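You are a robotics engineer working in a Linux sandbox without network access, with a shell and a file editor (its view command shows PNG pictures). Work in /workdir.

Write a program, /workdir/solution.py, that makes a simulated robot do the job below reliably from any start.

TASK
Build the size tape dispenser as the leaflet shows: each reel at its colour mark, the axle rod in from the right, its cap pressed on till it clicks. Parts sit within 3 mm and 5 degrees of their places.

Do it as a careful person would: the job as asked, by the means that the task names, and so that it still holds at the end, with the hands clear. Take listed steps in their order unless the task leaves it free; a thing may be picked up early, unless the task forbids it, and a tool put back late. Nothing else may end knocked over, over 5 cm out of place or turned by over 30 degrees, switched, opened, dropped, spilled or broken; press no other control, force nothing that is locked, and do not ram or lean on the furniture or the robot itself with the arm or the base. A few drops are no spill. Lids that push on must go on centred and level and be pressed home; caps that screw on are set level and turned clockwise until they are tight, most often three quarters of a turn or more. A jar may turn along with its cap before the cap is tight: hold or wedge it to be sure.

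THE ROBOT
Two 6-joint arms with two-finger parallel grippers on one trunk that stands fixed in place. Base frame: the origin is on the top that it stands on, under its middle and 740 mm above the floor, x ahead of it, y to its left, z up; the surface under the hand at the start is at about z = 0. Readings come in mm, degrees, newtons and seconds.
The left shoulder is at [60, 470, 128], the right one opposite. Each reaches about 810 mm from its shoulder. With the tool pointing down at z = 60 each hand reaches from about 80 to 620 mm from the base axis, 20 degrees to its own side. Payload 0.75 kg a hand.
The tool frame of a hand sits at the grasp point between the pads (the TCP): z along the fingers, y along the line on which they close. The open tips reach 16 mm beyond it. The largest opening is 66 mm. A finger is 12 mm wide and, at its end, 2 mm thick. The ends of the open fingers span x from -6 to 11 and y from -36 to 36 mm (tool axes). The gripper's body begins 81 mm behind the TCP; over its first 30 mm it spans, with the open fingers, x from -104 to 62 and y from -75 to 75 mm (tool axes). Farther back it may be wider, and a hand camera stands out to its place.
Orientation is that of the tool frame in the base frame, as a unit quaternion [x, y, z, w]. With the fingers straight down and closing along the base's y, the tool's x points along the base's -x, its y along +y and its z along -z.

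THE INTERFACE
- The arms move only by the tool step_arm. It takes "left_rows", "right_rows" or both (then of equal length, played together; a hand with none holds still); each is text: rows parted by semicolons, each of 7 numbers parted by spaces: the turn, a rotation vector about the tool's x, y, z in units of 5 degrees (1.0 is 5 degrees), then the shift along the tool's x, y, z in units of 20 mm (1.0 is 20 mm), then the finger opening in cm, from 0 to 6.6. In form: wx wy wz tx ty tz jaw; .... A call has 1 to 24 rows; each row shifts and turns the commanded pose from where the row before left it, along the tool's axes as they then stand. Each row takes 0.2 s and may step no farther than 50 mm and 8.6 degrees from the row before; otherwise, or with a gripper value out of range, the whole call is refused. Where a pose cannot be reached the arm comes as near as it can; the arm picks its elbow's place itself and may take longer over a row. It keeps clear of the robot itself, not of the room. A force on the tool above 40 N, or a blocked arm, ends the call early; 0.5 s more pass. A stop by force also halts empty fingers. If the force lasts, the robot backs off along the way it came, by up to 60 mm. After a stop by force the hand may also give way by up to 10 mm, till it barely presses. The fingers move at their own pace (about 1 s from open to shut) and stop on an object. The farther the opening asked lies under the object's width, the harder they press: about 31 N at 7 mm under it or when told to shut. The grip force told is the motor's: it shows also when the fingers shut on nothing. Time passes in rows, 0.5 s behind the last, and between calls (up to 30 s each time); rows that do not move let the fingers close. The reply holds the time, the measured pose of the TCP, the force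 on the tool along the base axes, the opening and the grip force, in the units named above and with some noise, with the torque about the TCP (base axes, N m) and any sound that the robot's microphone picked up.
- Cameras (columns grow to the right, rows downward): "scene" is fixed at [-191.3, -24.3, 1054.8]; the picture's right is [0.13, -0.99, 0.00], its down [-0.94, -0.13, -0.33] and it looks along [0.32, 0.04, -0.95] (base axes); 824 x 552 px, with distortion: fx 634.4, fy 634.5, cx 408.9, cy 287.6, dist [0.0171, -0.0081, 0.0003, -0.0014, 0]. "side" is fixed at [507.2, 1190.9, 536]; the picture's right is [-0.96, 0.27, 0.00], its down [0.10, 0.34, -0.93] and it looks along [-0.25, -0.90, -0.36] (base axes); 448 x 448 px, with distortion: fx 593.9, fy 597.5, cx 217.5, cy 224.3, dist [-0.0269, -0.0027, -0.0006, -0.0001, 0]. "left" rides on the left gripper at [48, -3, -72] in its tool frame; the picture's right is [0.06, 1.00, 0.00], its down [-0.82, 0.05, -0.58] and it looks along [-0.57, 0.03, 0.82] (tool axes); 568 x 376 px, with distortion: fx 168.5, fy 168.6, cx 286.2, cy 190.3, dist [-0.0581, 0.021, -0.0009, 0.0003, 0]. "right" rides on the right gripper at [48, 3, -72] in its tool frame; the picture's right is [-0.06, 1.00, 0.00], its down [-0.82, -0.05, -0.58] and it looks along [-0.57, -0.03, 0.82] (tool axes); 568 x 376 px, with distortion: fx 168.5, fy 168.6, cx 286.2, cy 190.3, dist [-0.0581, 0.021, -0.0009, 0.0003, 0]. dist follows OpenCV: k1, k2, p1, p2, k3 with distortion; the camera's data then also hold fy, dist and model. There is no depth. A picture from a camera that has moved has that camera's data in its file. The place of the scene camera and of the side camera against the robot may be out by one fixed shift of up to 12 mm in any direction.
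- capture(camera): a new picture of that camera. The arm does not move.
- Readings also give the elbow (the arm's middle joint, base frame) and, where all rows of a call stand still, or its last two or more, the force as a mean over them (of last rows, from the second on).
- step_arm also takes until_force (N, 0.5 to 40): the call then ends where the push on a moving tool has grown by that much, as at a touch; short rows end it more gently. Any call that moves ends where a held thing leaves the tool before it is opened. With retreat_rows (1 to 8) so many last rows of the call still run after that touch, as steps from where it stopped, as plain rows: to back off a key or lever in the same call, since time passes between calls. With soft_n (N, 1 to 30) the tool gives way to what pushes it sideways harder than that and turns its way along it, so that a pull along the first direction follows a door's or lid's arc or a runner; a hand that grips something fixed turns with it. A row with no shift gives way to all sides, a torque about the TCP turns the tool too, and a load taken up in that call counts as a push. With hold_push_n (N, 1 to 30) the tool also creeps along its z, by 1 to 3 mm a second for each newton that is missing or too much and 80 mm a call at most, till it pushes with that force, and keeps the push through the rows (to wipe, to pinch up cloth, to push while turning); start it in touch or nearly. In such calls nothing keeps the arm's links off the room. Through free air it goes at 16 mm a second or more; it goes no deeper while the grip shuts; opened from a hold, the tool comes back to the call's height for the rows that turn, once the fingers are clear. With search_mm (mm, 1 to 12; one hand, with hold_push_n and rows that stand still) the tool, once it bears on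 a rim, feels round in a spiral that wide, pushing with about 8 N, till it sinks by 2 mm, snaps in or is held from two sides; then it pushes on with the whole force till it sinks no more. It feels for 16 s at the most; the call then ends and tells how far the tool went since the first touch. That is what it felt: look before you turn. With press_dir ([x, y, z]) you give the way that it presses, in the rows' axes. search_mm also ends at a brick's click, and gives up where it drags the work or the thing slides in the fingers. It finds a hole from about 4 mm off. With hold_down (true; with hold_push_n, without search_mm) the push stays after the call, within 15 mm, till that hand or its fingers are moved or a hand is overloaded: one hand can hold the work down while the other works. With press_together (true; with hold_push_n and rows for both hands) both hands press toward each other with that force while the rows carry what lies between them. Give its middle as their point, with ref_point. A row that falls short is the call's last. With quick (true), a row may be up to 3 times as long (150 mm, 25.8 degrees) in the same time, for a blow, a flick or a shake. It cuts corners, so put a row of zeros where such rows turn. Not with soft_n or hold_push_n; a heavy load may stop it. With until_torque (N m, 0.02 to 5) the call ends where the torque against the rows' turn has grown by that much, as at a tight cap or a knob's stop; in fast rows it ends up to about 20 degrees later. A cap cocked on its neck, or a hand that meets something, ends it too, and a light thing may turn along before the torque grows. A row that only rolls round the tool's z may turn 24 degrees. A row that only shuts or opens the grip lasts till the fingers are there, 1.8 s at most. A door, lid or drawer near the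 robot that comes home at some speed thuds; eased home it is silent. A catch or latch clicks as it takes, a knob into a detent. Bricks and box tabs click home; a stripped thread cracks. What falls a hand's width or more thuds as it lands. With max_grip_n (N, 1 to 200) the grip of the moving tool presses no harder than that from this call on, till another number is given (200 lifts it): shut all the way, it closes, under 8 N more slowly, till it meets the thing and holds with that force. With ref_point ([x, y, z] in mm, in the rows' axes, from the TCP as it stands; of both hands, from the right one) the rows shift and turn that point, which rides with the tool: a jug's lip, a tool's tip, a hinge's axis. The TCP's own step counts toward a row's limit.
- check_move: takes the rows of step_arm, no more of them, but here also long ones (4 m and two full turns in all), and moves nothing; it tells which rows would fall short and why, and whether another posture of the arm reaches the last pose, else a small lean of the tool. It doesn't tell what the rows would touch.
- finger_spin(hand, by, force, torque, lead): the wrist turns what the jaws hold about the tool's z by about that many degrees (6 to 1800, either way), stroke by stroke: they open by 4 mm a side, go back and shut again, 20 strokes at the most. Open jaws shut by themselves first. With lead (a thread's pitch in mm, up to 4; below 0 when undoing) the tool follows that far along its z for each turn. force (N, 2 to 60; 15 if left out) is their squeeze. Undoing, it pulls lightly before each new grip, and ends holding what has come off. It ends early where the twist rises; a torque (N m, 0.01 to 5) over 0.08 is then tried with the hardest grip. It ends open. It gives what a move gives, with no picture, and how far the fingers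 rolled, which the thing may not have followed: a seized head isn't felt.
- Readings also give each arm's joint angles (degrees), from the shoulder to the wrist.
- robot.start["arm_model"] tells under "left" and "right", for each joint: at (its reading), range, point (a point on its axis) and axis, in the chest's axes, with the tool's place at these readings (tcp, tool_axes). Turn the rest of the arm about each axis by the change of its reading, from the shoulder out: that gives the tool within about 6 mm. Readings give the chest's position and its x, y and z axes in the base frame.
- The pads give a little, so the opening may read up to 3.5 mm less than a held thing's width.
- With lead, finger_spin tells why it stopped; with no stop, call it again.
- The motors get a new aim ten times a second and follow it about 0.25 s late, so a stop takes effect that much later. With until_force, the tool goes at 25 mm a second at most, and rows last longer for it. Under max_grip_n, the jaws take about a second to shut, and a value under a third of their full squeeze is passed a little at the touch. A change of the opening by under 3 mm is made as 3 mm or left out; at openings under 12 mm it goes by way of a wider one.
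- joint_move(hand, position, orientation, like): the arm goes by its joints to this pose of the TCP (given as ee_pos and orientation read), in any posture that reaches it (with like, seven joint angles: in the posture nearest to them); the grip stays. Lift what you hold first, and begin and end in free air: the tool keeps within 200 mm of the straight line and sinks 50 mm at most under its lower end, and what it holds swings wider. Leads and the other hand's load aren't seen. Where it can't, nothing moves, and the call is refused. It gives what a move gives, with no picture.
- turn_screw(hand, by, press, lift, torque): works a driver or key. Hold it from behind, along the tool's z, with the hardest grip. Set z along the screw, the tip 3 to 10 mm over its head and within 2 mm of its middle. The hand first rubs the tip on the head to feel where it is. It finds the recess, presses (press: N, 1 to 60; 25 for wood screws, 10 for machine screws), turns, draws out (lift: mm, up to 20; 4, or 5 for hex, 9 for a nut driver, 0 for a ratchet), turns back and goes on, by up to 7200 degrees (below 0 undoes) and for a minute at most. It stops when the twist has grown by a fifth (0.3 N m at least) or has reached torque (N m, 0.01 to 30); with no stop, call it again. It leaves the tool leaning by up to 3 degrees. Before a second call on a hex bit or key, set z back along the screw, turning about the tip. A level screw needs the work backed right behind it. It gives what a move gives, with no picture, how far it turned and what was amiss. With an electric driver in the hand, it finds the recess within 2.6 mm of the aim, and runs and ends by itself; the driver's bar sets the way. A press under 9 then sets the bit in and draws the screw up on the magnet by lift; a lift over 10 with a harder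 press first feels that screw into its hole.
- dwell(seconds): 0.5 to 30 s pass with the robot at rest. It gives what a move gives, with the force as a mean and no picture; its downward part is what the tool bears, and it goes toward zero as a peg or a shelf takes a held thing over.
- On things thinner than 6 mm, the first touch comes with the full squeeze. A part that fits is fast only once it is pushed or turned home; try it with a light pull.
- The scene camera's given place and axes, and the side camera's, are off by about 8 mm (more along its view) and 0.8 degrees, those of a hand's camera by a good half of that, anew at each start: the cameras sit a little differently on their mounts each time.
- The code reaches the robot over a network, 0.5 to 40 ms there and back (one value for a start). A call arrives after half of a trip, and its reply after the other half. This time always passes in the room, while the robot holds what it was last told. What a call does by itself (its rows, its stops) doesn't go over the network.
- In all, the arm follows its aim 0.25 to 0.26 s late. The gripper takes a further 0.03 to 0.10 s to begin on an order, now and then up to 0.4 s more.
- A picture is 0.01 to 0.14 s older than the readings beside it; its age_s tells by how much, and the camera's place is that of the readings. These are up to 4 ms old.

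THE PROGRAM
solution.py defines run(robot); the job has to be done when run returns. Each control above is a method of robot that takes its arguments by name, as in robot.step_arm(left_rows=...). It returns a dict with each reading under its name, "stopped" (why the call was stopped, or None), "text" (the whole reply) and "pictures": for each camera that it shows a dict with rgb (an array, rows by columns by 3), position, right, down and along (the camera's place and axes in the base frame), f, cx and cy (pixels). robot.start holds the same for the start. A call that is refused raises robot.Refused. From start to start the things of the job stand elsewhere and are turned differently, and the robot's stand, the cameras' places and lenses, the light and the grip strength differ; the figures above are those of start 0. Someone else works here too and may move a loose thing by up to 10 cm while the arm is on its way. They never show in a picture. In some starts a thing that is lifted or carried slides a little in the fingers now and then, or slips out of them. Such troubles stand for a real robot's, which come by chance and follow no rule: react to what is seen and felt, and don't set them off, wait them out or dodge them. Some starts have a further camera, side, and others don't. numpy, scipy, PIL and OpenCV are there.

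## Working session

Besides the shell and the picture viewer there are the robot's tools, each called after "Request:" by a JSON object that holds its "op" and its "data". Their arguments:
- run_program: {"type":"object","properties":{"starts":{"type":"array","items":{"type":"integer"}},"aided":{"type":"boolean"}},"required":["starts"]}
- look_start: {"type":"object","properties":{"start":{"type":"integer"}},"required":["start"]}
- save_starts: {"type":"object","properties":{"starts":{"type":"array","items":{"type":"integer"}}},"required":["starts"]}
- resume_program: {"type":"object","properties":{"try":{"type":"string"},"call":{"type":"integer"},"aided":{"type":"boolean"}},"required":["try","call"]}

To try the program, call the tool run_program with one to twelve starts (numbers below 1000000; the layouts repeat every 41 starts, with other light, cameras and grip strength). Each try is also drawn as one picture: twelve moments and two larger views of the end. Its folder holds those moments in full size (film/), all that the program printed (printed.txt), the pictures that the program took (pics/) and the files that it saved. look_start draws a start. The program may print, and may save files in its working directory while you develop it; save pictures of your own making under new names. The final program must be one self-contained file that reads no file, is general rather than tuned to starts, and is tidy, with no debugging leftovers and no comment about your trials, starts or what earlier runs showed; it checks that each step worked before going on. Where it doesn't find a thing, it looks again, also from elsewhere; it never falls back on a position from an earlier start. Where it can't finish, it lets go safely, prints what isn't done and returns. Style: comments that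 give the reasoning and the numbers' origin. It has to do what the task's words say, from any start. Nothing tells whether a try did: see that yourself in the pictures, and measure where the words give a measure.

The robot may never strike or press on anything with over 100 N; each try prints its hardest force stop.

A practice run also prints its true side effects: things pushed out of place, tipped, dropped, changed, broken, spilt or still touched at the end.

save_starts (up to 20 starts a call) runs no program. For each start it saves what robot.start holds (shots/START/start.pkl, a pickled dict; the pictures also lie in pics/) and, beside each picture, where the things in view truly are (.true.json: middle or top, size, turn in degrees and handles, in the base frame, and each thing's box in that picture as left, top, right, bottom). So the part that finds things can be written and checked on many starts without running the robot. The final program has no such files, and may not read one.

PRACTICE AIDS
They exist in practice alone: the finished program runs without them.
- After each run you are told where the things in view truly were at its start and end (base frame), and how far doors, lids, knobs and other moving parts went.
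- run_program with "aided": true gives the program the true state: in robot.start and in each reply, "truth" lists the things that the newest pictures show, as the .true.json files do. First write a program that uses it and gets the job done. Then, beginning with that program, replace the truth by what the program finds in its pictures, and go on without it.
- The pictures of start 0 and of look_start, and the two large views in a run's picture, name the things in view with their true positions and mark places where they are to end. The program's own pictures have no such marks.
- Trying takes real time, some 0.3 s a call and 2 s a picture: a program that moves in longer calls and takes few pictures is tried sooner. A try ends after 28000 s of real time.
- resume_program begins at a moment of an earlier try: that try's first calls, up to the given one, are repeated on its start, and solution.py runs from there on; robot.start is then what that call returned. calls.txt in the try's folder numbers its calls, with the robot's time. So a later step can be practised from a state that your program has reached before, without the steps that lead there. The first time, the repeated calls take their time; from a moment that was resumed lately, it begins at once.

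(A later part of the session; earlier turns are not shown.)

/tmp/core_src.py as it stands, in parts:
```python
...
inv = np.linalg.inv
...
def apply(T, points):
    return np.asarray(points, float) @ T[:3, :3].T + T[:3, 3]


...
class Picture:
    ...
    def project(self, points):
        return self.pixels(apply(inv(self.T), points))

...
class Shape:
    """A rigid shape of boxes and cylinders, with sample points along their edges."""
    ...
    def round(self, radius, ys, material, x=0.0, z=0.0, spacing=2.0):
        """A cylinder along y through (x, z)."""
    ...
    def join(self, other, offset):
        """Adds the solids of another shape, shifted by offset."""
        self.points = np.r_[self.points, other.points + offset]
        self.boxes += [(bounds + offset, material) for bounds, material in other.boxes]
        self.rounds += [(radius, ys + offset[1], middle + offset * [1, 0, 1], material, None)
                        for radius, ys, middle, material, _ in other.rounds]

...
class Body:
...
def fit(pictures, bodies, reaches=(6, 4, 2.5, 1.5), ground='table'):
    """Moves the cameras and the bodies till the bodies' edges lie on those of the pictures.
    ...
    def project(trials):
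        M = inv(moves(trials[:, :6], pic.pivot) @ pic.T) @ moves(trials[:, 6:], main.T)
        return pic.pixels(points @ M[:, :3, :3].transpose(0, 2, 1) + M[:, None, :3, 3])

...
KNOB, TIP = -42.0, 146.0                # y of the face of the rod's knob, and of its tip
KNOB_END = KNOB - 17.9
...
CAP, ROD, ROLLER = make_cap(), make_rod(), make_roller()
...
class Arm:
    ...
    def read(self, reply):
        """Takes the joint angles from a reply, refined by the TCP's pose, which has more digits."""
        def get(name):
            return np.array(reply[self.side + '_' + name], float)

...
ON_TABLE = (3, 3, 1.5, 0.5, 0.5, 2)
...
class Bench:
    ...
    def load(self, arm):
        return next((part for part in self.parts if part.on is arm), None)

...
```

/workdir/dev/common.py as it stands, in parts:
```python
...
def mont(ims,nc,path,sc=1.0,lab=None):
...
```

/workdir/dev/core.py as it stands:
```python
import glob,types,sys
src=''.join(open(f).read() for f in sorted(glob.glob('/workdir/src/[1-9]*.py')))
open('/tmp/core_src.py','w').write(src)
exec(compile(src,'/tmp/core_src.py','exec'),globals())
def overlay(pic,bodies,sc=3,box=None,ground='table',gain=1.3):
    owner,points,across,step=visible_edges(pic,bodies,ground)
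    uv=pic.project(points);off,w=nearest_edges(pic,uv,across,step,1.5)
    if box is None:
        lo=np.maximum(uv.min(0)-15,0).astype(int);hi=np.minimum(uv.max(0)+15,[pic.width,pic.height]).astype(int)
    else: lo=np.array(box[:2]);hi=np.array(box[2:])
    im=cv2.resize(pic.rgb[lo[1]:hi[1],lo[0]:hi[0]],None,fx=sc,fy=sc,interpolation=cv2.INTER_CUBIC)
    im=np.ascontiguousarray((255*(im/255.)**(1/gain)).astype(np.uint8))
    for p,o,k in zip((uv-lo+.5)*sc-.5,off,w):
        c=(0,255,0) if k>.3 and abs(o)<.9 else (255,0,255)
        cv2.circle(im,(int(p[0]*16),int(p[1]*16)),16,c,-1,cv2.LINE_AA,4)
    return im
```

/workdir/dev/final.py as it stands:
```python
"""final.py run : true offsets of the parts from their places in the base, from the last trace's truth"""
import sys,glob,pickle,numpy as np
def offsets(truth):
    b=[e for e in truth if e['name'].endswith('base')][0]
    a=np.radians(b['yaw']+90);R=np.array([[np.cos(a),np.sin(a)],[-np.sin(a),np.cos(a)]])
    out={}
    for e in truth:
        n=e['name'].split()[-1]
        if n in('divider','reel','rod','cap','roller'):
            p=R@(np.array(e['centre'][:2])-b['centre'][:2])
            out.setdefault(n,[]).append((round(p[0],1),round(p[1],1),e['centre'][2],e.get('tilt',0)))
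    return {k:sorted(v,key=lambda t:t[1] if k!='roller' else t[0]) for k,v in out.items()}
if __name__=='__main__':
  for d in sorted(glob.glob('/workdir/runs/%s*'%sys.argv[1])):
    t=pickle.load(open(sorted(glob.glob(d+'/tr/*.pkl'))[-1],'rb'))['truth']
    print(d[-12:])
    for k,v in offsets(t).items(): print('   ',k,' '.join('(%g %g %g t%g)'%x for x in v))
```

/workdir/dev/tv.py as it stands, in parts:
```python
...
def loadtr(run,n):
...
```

View /workdir/v/a.png

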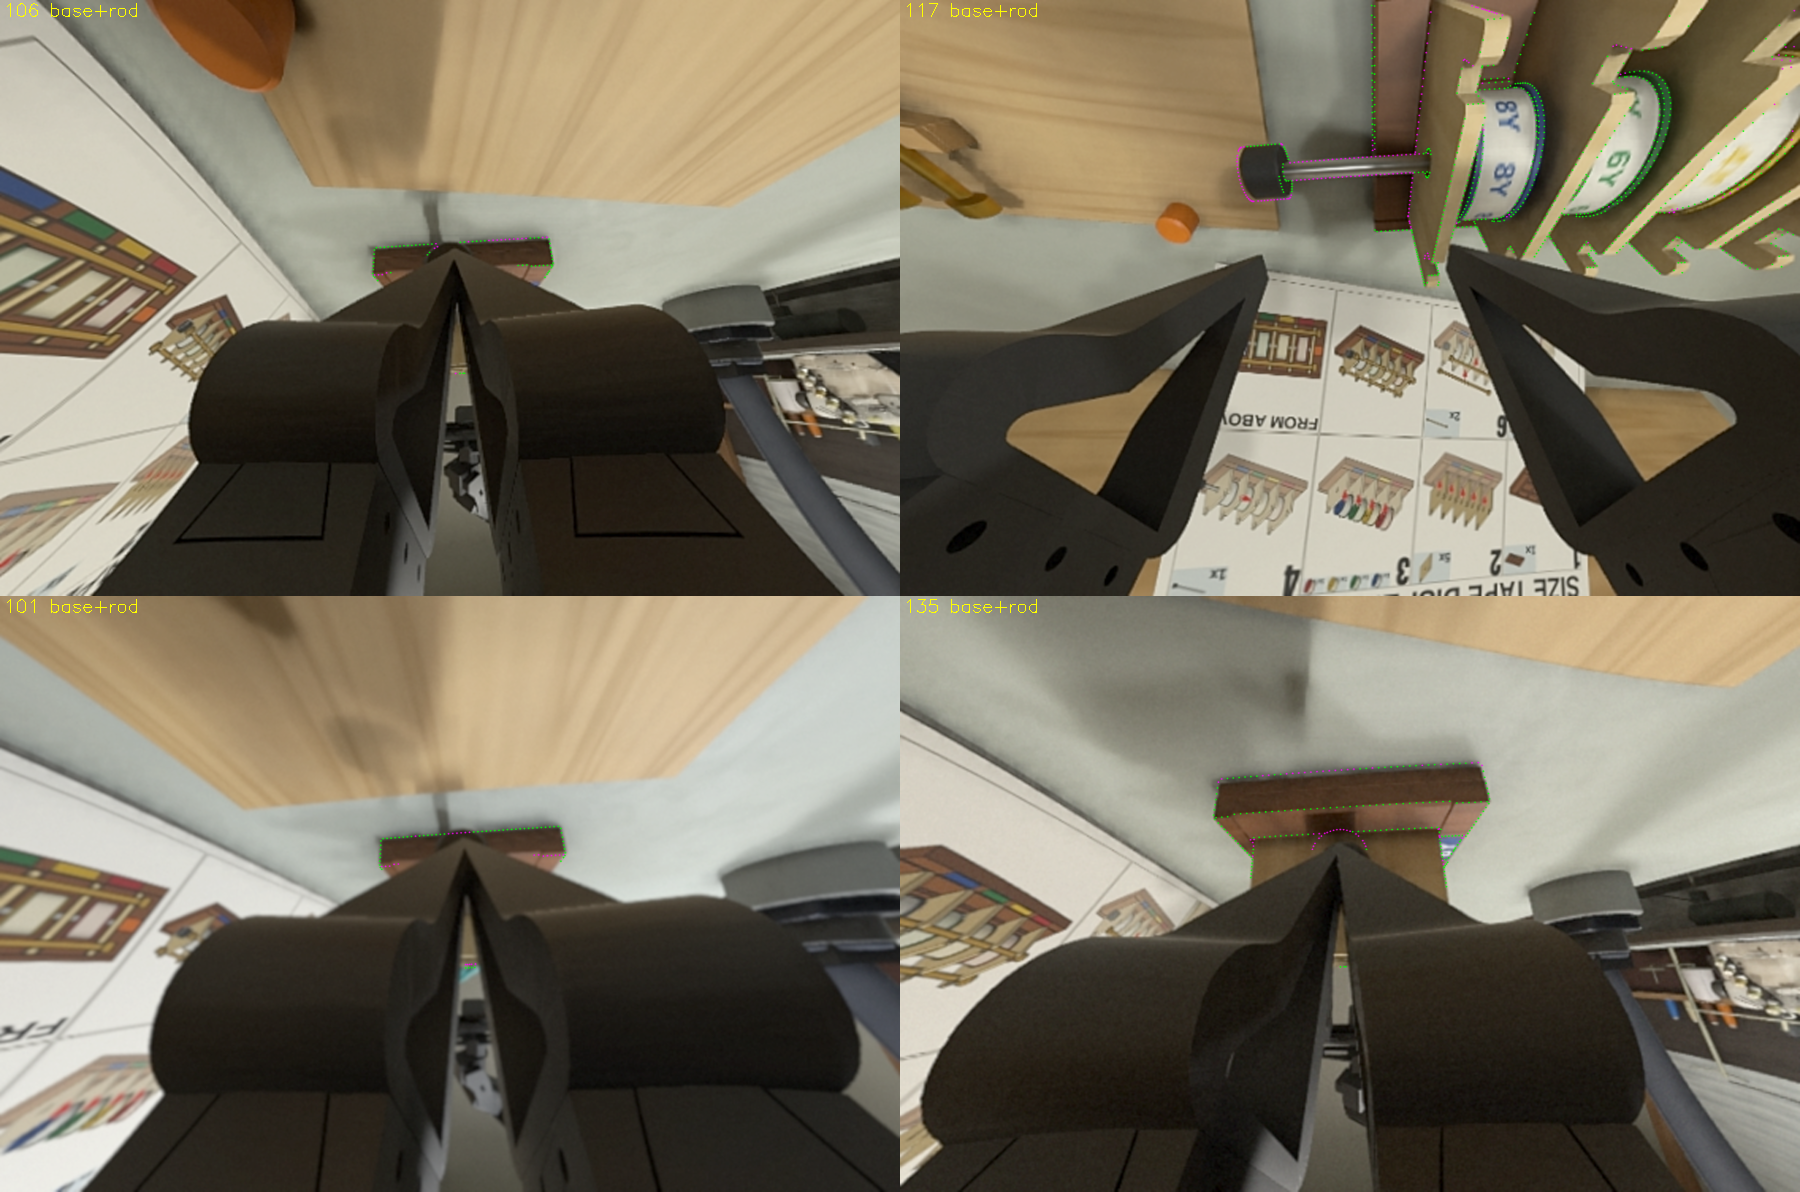

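```bash
cd /workdir/dev; cat > /tmp/a.py <<'E'
import sys; sys.path.insert(0,'/workdir/dev')
from tv import *
import re
ims=[]
for run in ('029_start53','029_start48','029_start47','029_start46','029_start49','029_start41'):
    log=open('/workdir/runs/%s/log.txt'%run).read()
    ns=[int(n) for n,c in re.findall(r'#(\d+) base\+rod .*ROD(\d+)/',log) if int(c)>40][:1]+[int(n) for n in re.findall(r'#(\d+) board\+rod',log)[:1]]
    for n in ns:
        pics,bodies,d=loadtr(run,n);p=pics[0];b=[b for b in bodies if b.name=='ROD'][0]
        c=p.project(apply(b.T,(0,-50,0))).astype(int); c=np.clip(c,36,[p.width-36,p.height-36])
        im=overlay(p,bodies,4,(c[0]-36,c[1]-36,c[0]+36,c[1]+36),gain=1.8); ims.append(im)
mont(ims,6,'a.png')
E
python /tmp/a.py
```

```text
(no output)
```

View /workdir/v/a.png

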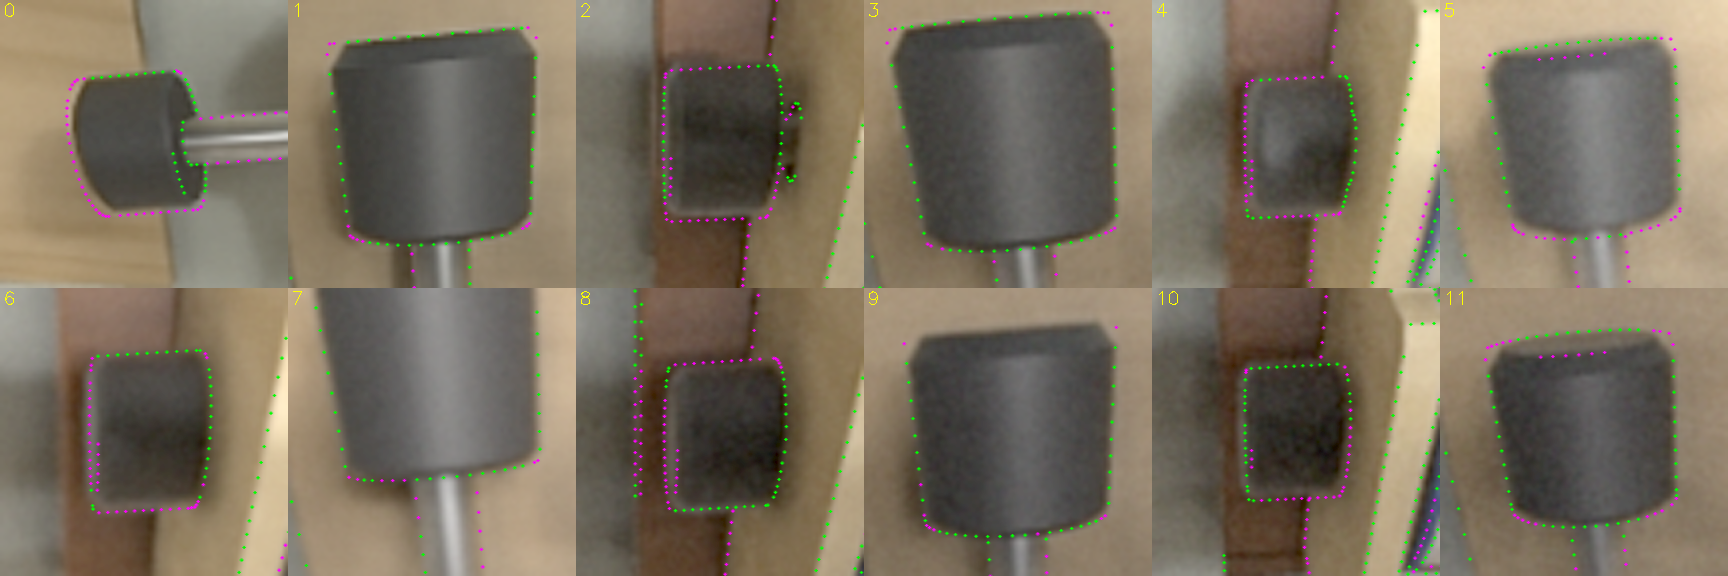

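```bash
cd /workdir/dev; cat > /tmp/a.py <<'E'
import sys; sys.path.insert(0,'/workdir/dev')
from tv import *
from final import offsets
import re,copy
def rod(c,r=12,end=KNOB_END,face=KNOB):
    s=Shape().round(r,(end+c,face-c),'knob',spacing=1.5)
    if c: s.round(r-c,(end,face),'knob',spacing=None); 
    if c:
        for y in (end,face-0.02): s.round(r-c,(y,y+0.02),'knob',spacing=1.5)
    return s.round(3.9, (KNOB, TIP - 11), 'steel').round(2.5, (TIP - 11, TIP), 'steel')
S=[('old',rod(0)),('c1.5',rod(1.5)),('short',Shape().round(11.8,(KNOB_END+1.2,KNOB-1.0),'knob',spacing=1.5).round(3.9, (KNOB-1, TIP - 11), 'steel').round(2.5, (TIP - 11, TIP), 'steel'))]
for d0 in sorted(glob.glob('/workdir/runs/029*')):
    run=d0.split('/')[-1];log=open(d0+'/log.txt').read()
    ns=[int(n) for n,b,c in re.findall(r'#(\d+) base\+rod BAS(\d+)\S+ DIV\d\d+.*ROD(\d+)/',log) if int(c)>40][:2]
    for n in ns:
        out=[]
        for name,s in S:
            pics,bodies,d=loadtr(run,n);b=[b for b in bodies if b.name=='ROD'][0];base=bodies[0]
            b.shape=s;b.sigma=np.array([0.7,3,1.5,1,0,0.3]);base.sigma=np.array(ON_TABLE)*.3
            fit(pics,bodies,(7,5,3,2,1.5))
            k=apply(inv(base.T)@b.T,(0,43.05,0)); kn=apply(inv(base.T)@b.T,(0,-50,0))
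            out.append('%s %d/%.2f y%.1f z%.1f'%(name,b.seen,b.match,k[1],kn[2]))
        print(run,n,' | '.join(out),offsets(d['truth']).get('rod',[[0,0]])[0][1],flush=True)
E
python /tmp/a.py
```

```text
029_start41 118 old 58/0.66 y-2.3 z49.2 | c1.5 58/0.71 y-2.3 z48.9 | short 46/0.70 y-3.1 z49.8 -3.2
029_start45 116 old 68/0.44 y-6.2 z50.1 | c1.5 58/0.60 y-3.5 z49.6 | short 63/0.54 y-4.2 z49.9 -4.1
029_start45 127 old 70/0.53 y-4.3 z45.6 | c1.5 63/0.60 y-2.7 z45.5 | short 67/0.72 y-3.2 z45.8 -4.1
029_start46 120 old 69/0.55 y-2.3 z49.6 | c1.5 68/0.63 y-2.2 z50.0 | short 59/0.63 y-2.8 z50.0 -2.3
029_start47 123 old 57/0.47 y-4.1 z49.9 | c1.5 53/0.64 y-3.3 z49.8 | short 56/0.68 y-3.6 z50.2 -2.7
029_start47 134 old 46/0.63 y-1.3 z49.6 | c1.5 47/0.64 y-1.6 z49.5 | short 61/0.66 y-2.6 z49.7 -2.7
029_start48 122 old 64/0.70 y-6.1 z47.7 | c1.5 61/0.84 y-6.0 z48.2 | short 69/0.58 y-6.2 z49.3 -5.9
029_start48 133 old 50/0.88 y-5.8 z44.6 | c1.5 58/0.84 y-5.6 z45.1 | short 61/0.59 y-6.9 z44.9 -5.9
029_start49 144 old 63/0.40 y-3.7 z49.8 | c1.5 72/0.47 y-3.2 z49.8 | short 64/0.72 y-2.5 z49.9 -3.0
029_start51 113 old 46/0.63 y-0.7 z50.2 | c1.5 53/0.60 y-1.3 z49.9 | short 67/0.85 y-1.6 z49.5 -1.4
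029_start51 148 old 67/0.60 y-4.2 z49.9 | c1.5 72/0.47 y-2.7 z50.1 | short 67/0.51 y-2.3 z49.9 -1.4
029_start52 149 old 130/0.21 y-65.2 z49.2 | c1.5 136/0.38 y-66.0 z48.9 | short 132/0.42 y-66.0 z48.8 -66.0
029_start52 163 old 134/0.23 y-65.0 z49.2 | c1.5 136/0.51 y-66.3 z48.0 | short 133/0.43 y-65.9 z48.5 -66.0
029_start53 117 old 141/0.32 y-69.8 z49.2 | c1.5 137/0.55 y-69.5 z48.8 | short 131/0.46 y-69.0 z49.3 -70.8
029_start53 131 old 141/0.33 y-69.8 z49.1 | c1.5 141/0.56 y-69.6 z48.7 | short 133/0.50 y-69.1 z49.2 -70.8
029_start54 200 old 65/0.66 y-6.9 z49.1 | c1.5 63/0.54 y-6.9 z49.1 | short 61/0.75 y-5.0 z49.5 -5.0
029_start54 230 old 64/0.62 y-3.6 z50.2 | c1.5 58/0.62 y-3.7 z50.3 | short 61/0.64 y-4.8 z50.2 -5.0
029_start55 112 old 132/0.23 y-66.6 z50.3 | c1.5 136/0.32 y-67.6 z49.9 | short 134/0.37 y-68.2 z49.8 -68.0
029_start55 126 old 133/0.25 y-66.6 z50.2 | c1.5 136/0.35 y-67.5 z49.9 | short 136/0.38 y-68.2 z49.7 -68.0
```

```bash
cd /workdir/runs; for s in 46 47 49 51 55; do echo == $s; grep -v '  #\|checkpoint' 029_start$s/log.txt | grep -B4 'does not sit right' | grep -v '^--' | grep -v ' fit ' | cut -c1-130; done
```

```text
== 46
[472 663s] lowered [ 1.58  2.46  1.29  0.44 -0.33 -0.03] [1.1 1.8 6.3]
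[480 673s] check blue reel True [ 0.24  2.63  0.94  0.12 -0.   -0.07]
[480 673s] TROUBLE the blue reel does not sit right
== 47
[424 594s] lowered [-0.8  -0.98  0.78 -0.12 -0.02  0.18] [-1.3 -5.3  3.1]
[432 604s] check green reel True [-0.22 -2.25  0.52 -0.   -0.    0.12]
[432 604s] TROUBLE the green reel does not sit right
[600 847s] pushed 180.00 179.44 [-4.8 -5.9 -0.2]
[603 851s] pushed 189.00 187.22 [-3.2 -6.8  1.2]
[610 865s] check rod False [ 0.   -0.78 -0.   -0.   -0.    0.  ]
[610 865s] TROUBLE the rod does not sit right
[797 1163s] miss [ 0.88  0.27  6.94  0.16 -0.   -0.19]
[798 1165s] down [-0.34 -1.62  0.4  -0.48 -0.    0.2 ]
[804 1173s] check roller True [ 0.22 -2.78  0.05  0.12 -0.   -0.04]
[804 1173s] TROUBLE the roller does not sit right
== 49
[230 336s] down [-3.21 -1.27  7.69 -0.19  0.04 -0.06] [-0.6 -3.  15.8]
[236 341s] wider divider [ 2.84 -0.68  3.37 -1.73 -5.15 -0.2 ]
[236 341s] check divider True [ 3.53 -0.09  5.93 -0.15 -7.29 -0.04]
[236 341s] TROUBLE the divider does not sit right
[279 408s] miss [ 0.04 -0.34  8.6   0.11 -0.33 -0.3 ]
[282 411s] down [-0.36 -0.97  5.8   0.09 -0.34 -0.39] [-4.5  4.3 15.3]
[288 416s] check divider True [ 3.2  -0.71  4.44 -1.75 -4.31 -0.13]
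[288 416s] TROUBLE the divider does not sit right
[481 687s] lowered [ 0.15 -0.89  0.63  0.18  0.03 -0.07] [-1.6  3.8  4.7]
[489 697s] check yellow reel True [-1.08  2.38  0.06 -0.53 -0.    0.12]
[489 697s] TROUBLE the yellow reel does not sit right
== 51
[113 203s] down [-3.22 -1.09  6.62 -0.03 -0.09 -0.14] [-5.6  9.5 10.5]
[119 208s] wider divider [-0.11 -0.    3.88 -2.23 -5.61  0.13]
[119 208s] check divider True [-0.15 -0.69  5.62 -0.3  -7.52 -0.06]
[119 208s] TROUBLE the divider does not sit right
[747 1036s] miss [ 2.36  0.03  8.98  0.34 -0.   -0.34]
[748 1037s] down [-1.62  1.9  -0.07 -0.19  0.   -0.09]
[754 1045s] check roller True [ 0.1   2.79 -0.35 -0.14 -0.    0.04]
[754 1045s] TROUBLE the roller does not sit right
[821 1180s] miss [ 0.   -1.42  5.75 -0.27  0.   -0.29]
[822 1181s] down [-0.4  -2.51 -2.8  -0.52  0.   -0.2 ]
[828 1189s] check roller True [ 0.24 -2.93  0.11 -0.12  0.   -0.01]
[828 1189s] TROUBLE the roller does not sit right
[931 1371s] down [ 1.36 -0.04  1.84  0.1  -0.   -0.02]
[937 1379s] wider roller [ 0.89 -2.34  4.49  4.36  0.   -0.01]
[937 1379s] check roller True [ 0.85 -5.25  5.    4.18 -0.   -0.03]
[937 1379s] TROUBLE the roller does not sit right
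== 55
[831 1222s] miss [-0.76  1.2   7.72 -0.15 -0.    0.06]
[832 1223s] down [ 1.42 -0.31 -1.32 -0.02  0.   -0.06]
[838 1232s] check roller True [-0.05 -3.33 -0.61  0.11 -0.   -0.06]
[838 1232s] TROUBLE the roller does not sit right
[941 1418s] miss [ 0.53 -0.47  6.36 -0.26  0.   -0.29]
[942 1419s] down [ 1.4  -1.55  0.98 -0.44 -0.    0.03]
[948 1427s] check roller True [-0.17 -3.12 -0.48  0.05 -0.   -0.05]
[948 1427s] TROUBLE the roller does not sit right
```

```bash
cd /workdir/runs; f(){ grep -v '  #\|checkpoint' 029_start$1/log.txt | awk -F'[][ ]' -v a=$2 -v b=$3 '$2>=a && $2<=b' | cut -c1-110; echo; }; f 49 212 231; f 51 95 114; f 54 160 222; for s in 41 44 45 46 47 48 52 53 55; do grep ' down ' 029_start$s/log.txt | grep '\] \[' | awk '{printf "%s ", $0; print ""}' | sed 's/.*down \[//; s/\].*//' | awk '{printf "(%s %s %s) ", $1,$2,$3}'; echo; done
```

```text
[213 316s] fit divider 0.63 [ 0.23  0.01 -0.38 -0.01  0.09  0.06]
[216 321s] miss [-0.55 -0.94 12.41 -0.2  -0.16 -0.33]
[217 322s] miss [-2.37 -0.18 10.97  0.11  0.03 -0.4 ]
[218 323s] miss [-2.6  -1.24 10.13 -0.01  0.05 -0.54]
[222 326s] fit divider 0.57 [-0.66 -0.09 -0.5   0.07 -0.47  0.14]
[225 331s] miss [-2.29  0.5   9.39  0.28  0.39  0.1 ]
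[226 332s] miss [-4.03 -0.04  7.87  0.24  0.33 -0.23]
[227 333s] miss [-3.93 -0.19  7.8   0.14  0.25 -0.12]
[230 336s] down [-3.21 -1.27  7.69 -0.19  0.04 -0.06] [-0.6 -3.  15.8]

[96 184s] took divider 5.10
[103 192s] fit divider 0.52 [-0.57 -0.08  0.29  0.11 -1.23  0.12]
[106 195s] fit divider 0.57 [ 0.12 -0.01 -0.12  0.03 -0.25  0.04]
[109 198s] miss [-0.2  -0.65 11.25 -0.08 -0.03 -0.11]
[110 199s] miss [-1.96 -0.58  8.64  0.14  0.08 -0.08]
[111 200s] miss [-3.64 -0.71  6.72  0.25  0.11 -0.25]
[113 203s] down [-3.22 -1.09  6.62 -0.03 -0.09 -0.14] [-5.6  9.5 10.5]

[161 277s] miss [-0.02  1.69 14.45  0.41 -0.32  0.06]
[162 278s] miss [ 0.11  1.14 14.44  0.25 -0.31  0.02]
[163 279s] miss [ 0.25  1.12 14.16 -0.03 -0.12  0.18]
[167 282s] fit divider 0.56 [-0.04  0.17  0.26 -0.15  0.22 -0.22]
[172 286s] fit divider 0.35 [-0.79 -0.1   0.08  0.1  -0.18  0.05]
[177 291s] miss [ 0.3   0.65 12.8   0.26 -0.23  0.2 ]
[178 292s] miss [ 0.05  0.31 12.71  0.2  -0.19  0.19]
[179 294s] miss [-0.09  0.18 12.5   0.16 -0.14  0.19]
[183 297s] fit divider 0.51 [-0.41 -0.08  0.12  0.07 -0.19  0.06]
[186 300s] miss [ 2.26  0.66 12.7   0.02 -0.32 -0.14]
[187 301s] miss [ 1.67  1.18 11.84  0.05 -0.29  0.06]
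[188 302s] miss [ 0.54  1.31 10.74 -0.07 -0.15  0.15]
[192 305s] fit divider 0.46 [ 0.39 -0.02 -0.34  0.01  0.06  0.04]
[196 310s] miss [-1.11  0.35 10.11 -0.16 -0.09  0.29]
[197 311s] miss [-1.68  0.61  9.6  -0.21 -0.08  0.23]
[198 312s] miss [-1.5   0.6   9.41 -0.21 -0.09  0.22]
[202 315s] wider divider [11.67 -0.4   2.16 -0.62 -7.83 -0.11]
[202 315s] fit divider 0.66 [12.1  -0.42  1.64 -0.6  -7.75 -0.09]
[206 319s] fit divider 0.66 [ 0.14 -0.   -0.02  0.03 -0.19 -0.02]
[209 323s] miss [-0.1   3.32 15.49  0.31 -0.34  0.19]
[210 324s] miss [-0.33  2.08 15.65  0.34  0.06 -0.12]
[211 325s] miss [-0.44  2.19 15.53  0.19  0.22 -0.11]
[215 328s] fit divider 0.70 [ 0.17  0.03  0.31 -0.03 -0.57  0.07]
[218 332s] miss [ 0.76 -1.14 15.57  0.35 -0.34 -0.1 ]
[219 333s] miss [ 0.16 -1.73 14.91  0.28 -0.15 -0.14]
[220 334s] miss [ 0.05 -1.62 14.79  0.12  0.02 -0.13]
[222 336s] TROUBLE the divider does not enter its slot

(-0.82 0.19 0.14) (-0.55 0.13 0.48) (-0.4 -0.31 0.1) (-0.49 -0.15 0.36) (-0.72 -0.08 0.69) 
(-1.18 0.39 -0.51) (-0.51 -0.15 -0.05) (-0.98 -0.12 0.79) (-0.62 -0.11 -0.29) (-0.34 -0.6 -0.04) 
(-0.63 -0.52 -0.11) (-0.4 0.21 0.08) (-0.56 -0.26 -0.09) (-0.73 0.52 0.13) (-0.92 -0.37 0.3) 
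(-0.89 0.61 -0.06) (-0.51 -0.67 0.3) (0.65 0.11 -0.28) (-0.57 -0.22 0.42) (-0.45 0.46 -0.26) 
(-1.06 -0.13 -0.38) (-0.64 -0.33 0.76) (-1.03 0.07 -0.01) (-0.17 0.31 0.87) (-0.68 -0.09 0.18) (-0.47 -0.15 1.59) 
(-0.79 -0.5 0.41) (-0.91 0.22 0.57) (0.08 -0.73 0.45) (0.63 0.73 0.05) (-0.79 -1.07 0.96) (-0.05 -0.83 7.4) (-0.47 -0.98 0.99) 
(-0.86 0.38 0.56) (-0.55 -0.09 0.25) (0.69 -1.05 5.47) (-0.45 -0.79 0.16) (-5.5 2.02 -0.39) 
(-0.86 0.27 0.14) (0.41 -0.25 2.98) (-0.48 0.6 1.19) (-0.37 0.33 -0.09) (-0.24 -0.03 -0.22) (-0.18 0.15 -0.04) 
(-0.77 0.58 0.96) (-0.79 1.16 0.32) (-0.34 -1.03 -0.29) (-0.41 -0.39 -0.09) (-1.12 0.64 0.14) 
```

```bash
cd /workdir/runs; f(){ grep -v 'checkpoint' 029_start$1/log.txt | awk -F'[][ ]' -v a=$2 -v b=$3 '$2>=a && $2<=b' | grep -v "$4" | cut -c1-150; echo; }; f 54 1070 1120 '  #'; f 54 1190 1198 xx; f 45 618 621 xx;  f 45 700 724 '  #'; f 45 812 815 xx
```

```text
[1070 1333s] fit rod 0.58 [ 0.23  0.21 -0.14  0.02 -0.   -0.03]
[1075 1338s] took rod 6.90
[1086 1356s] fit rod 0.73 [ 0.13  0.96 -0.37  0.93  0.    0.11]
[1090 1359s] pushed 14 12.49 [   1.25 -175.51   -3.48   -0.14    0.     -0.06] base [-0.27  0.04 -0.04 -0.03  0.03 -0.09] [-7.2 -4.8  0.1]
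[1093 1364s] pushed 30 27.92 [   0.04 -160.08   -3.53   -0.32    0.     -0.24] base [ 0.2   0.15  0.23  0.   -0.04  0.06] [-7.5 -6.1 -1.3]
[1096 1368s] pushed 56 53.34 [   0.6  -134.66   -3.     -0.57    0.     -0.12] base [-0.13  0.09 -0.29  0.05 -0.   -0.03] [-6.3 -4.9  0. ]
[1099 1372s] pushed 76 73.72 [   1.15 -114.28   -4.05   -0.68    0.     -0.3 ] base [-0.05 -0.25 -0.04 -0.01  0.03 -0.01] [-7.  -5.8 -0.5]
[1102 1377s] pushed 98 91.29 [  1.52 -96.71  -4.5   -1.07   0.    -0.22] base [ 0.2   0.   -0.07 -0.02 -0.03  0.07] [-7.6 -8.4  2.1]
[1106 1382s] pushed 98 89.20 [  1.71 -98.8   -5.92  -1.26   0.    -0.45] base [-0.06  0.39 -0.03  0.03  0.05 -0.03] [ -9.3 -11.    0.5]
[1110 1388s] pushed 98 89.88 [  1.78 -98.12  -5.58  -1.19   0.    -0.25] base [ 0.06 -0.03 -0.   -0.01 -0.04 -0.03] [ -8.6 -10.4  -0.8]
[1114 1393s] pushed 98 91.00 [  1.86 -97.    -4.83  -1.13   0.    -0.24] base [-0.09 -0.25 -0.07 -0.01  0.02 -0.01] [-10.2 -10.8   1.7]
[1118 1398s] pushed 98 90.11 [  1.9  -97.89  -5.32  -1.39   0.    -0.23] base [ 0.04  0.01  0.07 -0.03 -0.04  0.  ] [-7.  -9.4  1.2]
[1119 1401s] TROUBLE the rod is blocked 84 mm in

[1192 1517s]   #201 base+divider BAS148/56 DIV127/74 DIV128/81 DIV99/96 DIV56/92 DIV26/96 yel37/86 gre102/98 blu131/91 ROD66/37
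[1192 1517s] fit divider 0.75 [ 0.09 -0.18  0.1   0.17 -0.07 -0.08]
[1192 1517s] check divider True [ 0.09 -0.18  0.1   0.17 -0.07 -0.08]
[1195 1522s]   #202 base+divider BAS119/72 DIV102/85 DIV129/75 DIV137/75 DIV105/99 DIV61/96 red63/79 yel119/90 gre134/94 blu190/67 ROD55/20
[1195 1522s] fit divider 0.76 [-0.48  0.22 -0.18  0.27  0.12  0.14]
[1195 1522s] check divider True [-0.48  0.22 -0.18  0.27  0.12  0.14]
[1198 1528s]   #203 base+divider BAS161/62 DIV123/67 DIV105/91 DIV127/78 DIV136/72 DIV104/100 red116/87 yel139/89 gre192/78 blu186/68 ROD31/64
[1198 1528s] fit divider 0.79 [ 2.65  0.4  -1.43  0.18 -0.32  0.32]
[1198 1528s] check divider True [ 2.65  0.4  -1.43  0.18 -0.32  0.32]
[1198 1528s] TROUBLE a divider sits askew on the rod

[619 912s]   #129 base BAS110/37 DIV144/86 DIV107/93 DIV95/94 DIV63/100 DIV34/94 red4/0 yel46/100 gre90/81 blu142/96 ROD68/52
[621 916s]   #130 base+rod BAS187/65 DIV59/67 DIV13/100 ROD37/5
[621 916s]   #131 base+rod BAS182/65 DIV58/68 DIV14/100 ROD40/15
[621 916s]   #132 base+rod BAS183/66 DIV55/70 DIV12/100 ROD30/3
[621 916s] TROUBLE the base is not where it was

[702 1167s] fit blue reel 0.97 [-0.93 -0.1   0.27 -0.11 -0.   -0.16]
[702 1167s] check blue reel True [-0.93 -0.6   0.27 -0.11  0.   -0.16]
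[705 1172s] fit rod 0.45 [-0.09 -0.12 -0.06  0.01 -0.   -0.02]
[705 1172s] check rod True [ 1.1  -2.47 -3.8   0.54  0.    0.69]
[706 1180s]    reply step_arm {'right hand out of reach, approached as far as the arm can': 'row 17 (row 17: the arm would meet the other arm; short b
[707 1180s]    reply step_arm {'right hand out of reach, approached as far as the arm can': 'row 1 (row 1: the arm would meet the other arm; short by 
[708 1181s]    reply step_arm {'left hand out of reach, approached as far as the arm can': 'row 1 (row 1: the arm would meet the other arm; short by 2
[709 1182s]    reply step_arm {'left hand out of reach, approached as far as the arm can': 'row 1 (row 1: the arm would meet the other arm; short by 1
[713 1187s] wider rod [-0.53 -2.41  1.25 -0.77 -0.    0.24]
[713 1187s] fit rod 0.70 [-0.79  0.64  1.96 -1.09  0.    0.18]
[714 1192s]    reply step_arm {'right hand out of reach, approached as far as the arm can': 'row 1 (row 1: the arm would meet the other arm; short by 
[715 1193s]    reply step_arm {'right hand out of reach, approached as far as the arm can': 'row 1 (row 1: the arm would meet the other arm; short by 
[716 1193s]    reply step_arm {'right hand out of reach, approached as far as the arm can': 'row 1 (row 1: the arm would meet the other arm; short by 
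[717 1194s]    reply step_arm {'right hand out of reach, approached as far as the arm can': 'row 1 (row 1: the arm would meet the other arm; short by 
[718 1195s]    reply step_arm {'right hand out of reach, approached as far as the arm can': 'row 1 (row 1: the arm would meet the other arm; short by 
[719 1196s]    reply step_arm {'right hand out of reach, approached as far as the arm can': 'row 1 (row 1: the arm would meet the other arm; short by 
[720 1196s]    reply step_arm {'right hand out of reach, approached as far as the arm can': 'row 1 (row 1: the arm would meet the other arm; short by 
[721 1197s]    reply step_arm {'right hand out of reach, approached as far as the arm can': 'row 1 (row 1: the arm would meet the other arm; short by 
[722 1198s]    reply step_arm {'right hand out of reach, approached as far as the arm can': 'row 1 (row 1: the arm would meet the other arm; short by 
[724 1199s] pushed 189.00 131.10 [  1.7 -12.3   1.7]
[724 1199s] TROUBLE the rod is blocked 131 mm in

[813 1374s]   #213 base BAS206/80 DIV50/88 DIV185/91 red141/90
[815 1377s]   #214 base+rod BAS128/68 DIV2/0 ROD6/0
[815 1377s]   #215 base+rod BAS129/68 DIV2/0 DIV3/33 DIV4/25 ROD9/0
[815 1377s]   #216 base+rod BAS122/68 DIV2/0 DIV3/66
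[815 1377s] TROUBLE the base is not where it was
```

```bash
cd /workdir/runs; f(){ grep -v 'checkpoint' 029_start$1/log.txt | awk -F'[][ ]' -v a=$2 -v b=$3 '$2>=a && $2<=b' | grep -v "$4" | sed 's/array//g' | cut -c1-170; echo; }; f 44 395 470 ' fit \|check '; f 52 375 450 ' fit \|check \|divider'; python - <<'E'
import pickle,glob
for run,ns in (('029_start44',range(76,86)),('029_start52',range(70,84))):
  for n in ns:
    d=pickle.load(open('%s/tr/%03d.pkl'%(run,n),'rb')); print(n,d['tag'][:12],[(e['centre'],e['yaw'],e['tilt']) for e in d['truth'] if 'reel' in e['name'] and 'board' not in e['name'] and e['centre'][2]>24 and e['centre'][2] not in (49,50)],end='; ')
  print()
E
```

```text
[399 565s] lowered [ 0.15  0.11  0.5   0.05 -0.11 -0.19] [1.4 3.5 6.3]
[404 571s]   #87 green reel gre246/93
[409 576s] took green reel 54.00
[410 578s]    reply step_arm {'stopped': 'stopped in row 3 (right hand): the held thing left the tool; the commanded pose is now the measured one', 'stopped in row 3 (rig
[410 578s] TROUBLE the right arm was stopped: stopped in row 3 (right hand): the held thing left the tool; the commanded pose is now the measured one
[412 582s] DROPPED green reel [ 181.5  -222.96   59.35]
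[416 589s] spot green reel []
[416 589s] spot green reel [(np.float64(0.3), ([ 180., -200.]), -1)]
[419 594s]   #88 base+divider BAS119/45 DIV115/80 DIV119/90 DIV89/96 DIV40/100 DIV5/100 yel10/90
[422 598s]   #89 base+divider BAS174/62 DIV104/89 DIV132/75 DIV122/86 DIV81/95 DIV46/100 red25/100 yel107/95
[425 602s]   #90 base+divider BAS209/51 DIV164/65 DIV106/93 DIV125/84 DIV102/94 DIV87/100 red105/97 yel148/93
[428 607s]   #91 base+divider BAS200/42 DIV166/59 DIV159/67 DIV99/91 DIV103/88 DIV114/95 red147/93 yel176/72
[431 612s]   #92 base+divider BAS11/63 DIV80/81 DIV134/87 DIV116/70 DIV92/86 DIV102/99 red187/66 yel192/76
[434 616s]   #93 base+red reel BAS40/70 DIV64/82 DIV103/96 DIV113/96 DIV119/89 DIV113/83 red105/81 yel158/98
[437 621s]   #94 base+yellow reel BAS170/38 DIV153/56 DIV133/61 DIV150/78 DIV136/86 DIV90/90 red147/91 yel99/87
[441 630s] spot green reel []
[441 630s] TROUBLE the green reel is not where it was
[446 639s] spot green reel []
[446 639s] spot green reel []
[449 644s] spot green reel []
[452 648s] spot green reel []
[455 652s] spot green reel []
[458 655s] spot green reel []
[462 662s] spot green reel []
[465 666s] spot green reel []
[469 673s] spot green reel []

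[379 533s]   #90 red reel red250/84
[383 538s] took red reel 54.00
[385 540s]    reply step_arm {'stopped': 'stopped in row 2 (left hand): the held thing left the tool; the commanded pose is now the measured one', 'stopped in row 2 (left
[385 540s] TROUBLE the left arm was stopped: stopped in row 2 (left hand): the held thing left the tool; the commanded pose is now the measured one
[386 542s] DROPPED red reel [184.97 227.92  96.19]
[391 550s] spot red reel []
[391 550s] spot red reel []
[394 554s] spot red reel [(np.float64(0.38), ([208., 218.]), -180), (np.float64(0.37), ([198., 238.]), -15)]
[415 590s] spot red reel [(np.float64(0.33), ([202., 228.]), -180), (np.float64(0.29), ([224., 236.]), -180), (np.float64(0.28), ([198., 202.]), -165)]
[415 590s]   #96 red reel+board red262/81
[421 600s] spot red reel []
[421 600s] TROUBLE the red reel is not where it was
[426 609s] spot red reel []
[426 609s] spot red reel []
[429 613s] spot red reel []
[432 616s] spot red reel []
[435 620s] spot red reel [(np.float64(0.32), ([210., 238.]), -165), (np.float64(0.28), ([232., 242.]), -135)]

76 base+red ree []; 77 yellow reel+ []; 78 yellow reel [([291.0, -166.0, 53.0], 56.0, 0)]; 79 yellow reel [([184.0, -225.0, 58.0], 180.0, 90)]; 80 yellow reel [([183.0, -226.0, 28.0], -180.0, 90)]; 81 base+yellow  [([342.0, 21.0, 114.0], -178.0, 91)]; 82 base+yellow  [([341.0, 22.0, 79.0], 179.0, 90)]; 83 base+yellow  []; 84 green reel+b []; 85 green reel [([398.0, -186.0, 52.0], -173.0, 0)]; 
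70 base+divider []; 71 base+divider []; 72 base+divider []; 73 base+divider []; 74 base+divider []; 75 base+divider []; 76 base+divider []; 77 base+divider []; 78 base+divider []; 79 base+divider []; 80 base+divider []; 81 base+divider []; 82 base+divider []; 83 base+divider []; 
```

```bash
cd /workdir/runs; for s in 41 44 45 46 47 48 49 51 52 53 54 55; do echo -n "$s: "; grep -v '  #' 029_start$s/log.txt | grep -A1 'took .* reel' | grep -v '^--' | sed 's/.*took \(.\).* reel/\1/; s/.*fit .* reel \S* \[/[/' | awk '/^\[/{gsub(/[][]/,""); printf "(%.0f %.0f %.0f r%.0f) ",$1,$2,$3,$4; next}{printf "%s%s ",$1,$2}'; echo; done; cd ../dev;  python tv.py 029_start44 87 029_start52 90 96 -f
```

```text
41: r54.60 (-0 -0 0 r-0) r54.20 (-0 1 0 r0) r53.90 (0 -1 0 r-0) y54.90 (-0 -0 0 r-1) y54.20 (-0 0 0 r0) y53.90 (-0 -0 0 r-0) g54.20 (0 0 -0 r0) g54.20 (0 -0 0 r0) b54.20 (0 0 0 r0) b54.20 (0 -0 0 r0) 
44: r54.70 (-0 0 0 r-0) r54.30 (0 1 0 r0) r54.00 (0 -0 -0 r-0) y54.30 (0 -0 -0 r-0) y54.30 (0 -0 -0 r0) g54.70 (0 0 -0 r-0) g54.00 (410 578 0 r0) 
45: r54.70 (-0 0 0 r-0) r54.70 (-0 1 0 r0) r54.70 (0 -0 -0 r0) y54.00 (-0 1 -0 r0) y53.80 (-0 0 -0 r-0) g54.40 (0 0 0 r-0) g53.80 (0 0 -0 r-0) b54.70 (0 0 0 r0) b54.20 (0 0 -0 r-0) 
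46: r54.80 (-0 -0 0 r1) r54.80 (-0 1 -1 r0) r54.40 (0 -0 -0 r-0) y54.20 (-0 1 -0 r0) y54.00 (0 -0 0 r-0) g54.80 (0 0 -0 r0) g54.00 (0 -1 -0 r-0) b54.80 (0 1 0 r1) b54.00 (0 0 -0 r-0) b54.20 (0 1 1 r-0) 
47: r54.20 (0 0 2 r-0) r54.60 (0 -1 1 r0) y54.20 (0 0 0 r1) y53.80 (0 -0 0 r0) g55.00 (0 0 -1 r0) g54.20 (0 -0 0 r0) g53.80 (-1 -1 0 r-0) b55.00 (0 0 0 r0) b54.20 (0 0 0 r0) 
48: r54.40 (-0 0 0 r-0) r54.90 (0 0 0 r-0) r54.20 (0 -0 -0 r0) y54.50 (-0 0 0 r0) y54.50 (0 -0 -0 r0) g54.70 (0 0 -1 r0) g54.10 (0 -0 -4 r-3) b54.90 (0 0 1 r-0) b54.10 (0 -0 -1 r0) 
49: r54.80 (-0 -0 -1 r-0) r54.10 (-0 0 1 r-0) r54.90 (0 0 0 r0) y54.10 (0 0 0 r-0) y54.00 (0 -0 -2 r-3) y54.00 (-1 1 0 r-0) g54.60 (0 0 0 r-0) g53.90 (0 -0 -0 r-0) b54.90 (0 0 0 r-0) b54.00 (0 -1 -0 r-0) 
51: r54.50 (0 -8 -0 r-0) r54.10 (-0 0 0 r0) r54.50 (-0 0 0 r0) y54.80 (-0 1 0 r0) y53.80 (-0 0 0 r-0) g54.50 (0 0 -0 r0) g53.80 (-0 -0 -0 r-0) b54.50 (0 -3 -0 r-2) b53.90 (0 -0 0 r-0) 
52: r54.40 (0 1 -0 r-0) r54.40 (0 0 0 r-0) r54.00 (385 540 0 r0) r54.40 (-0 -0 -1 r0) y54.00 (0 0 -1 r1) y54.00 (-0 -0 -0 r-0) g54.70 (0 2 0 r-0) g54.00 (0 0 -0 r-0) b54.70 (0 0 -0 r0) b54.00 (0 0 -1 r-0) 
53: r54.00 (0 0 -0 r0) r54.60 (-0 1 0 r0) r54.00 (0 -0 -0 r-0) y54.10 (0 0 -0 r0) y54.00 (0 -0 -5 r-8) g54.60 (0 1 1 r1) g54.00 (0 -0 -4 r-3) b54.60 (0 1 0 r-0) b54.00 (0 -0 -0 r-0) 
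54: r54.50 (0 -3 -0 r-0) r54.10 (-0 1 0 r0) r53.80 (-0 -0 0 r-0) y54.10 (0 1 1 r-0) y53.80 (0 0 -2 r-1) g54.50 (0 -0 0 r0) g53.80 (0 -0 -0 r-0) b54.80 (0 0 -0 r0) b54.80 (0 0 0 r-0) 
55: r54.90 (0 0 -0 r-1) r54.20 (0 0 0 r-0) r54.10 (0 0 -0 r-0) y54.20 (-0 2 -0 r0) y54.40 (-0 0 0 r0) g54.70 (0 0 -0 r0) g54.10 (0 -0 0 r-0) b54.20 (0 1 -0 r1) b54.20 (0 0 -1 r0) 
```

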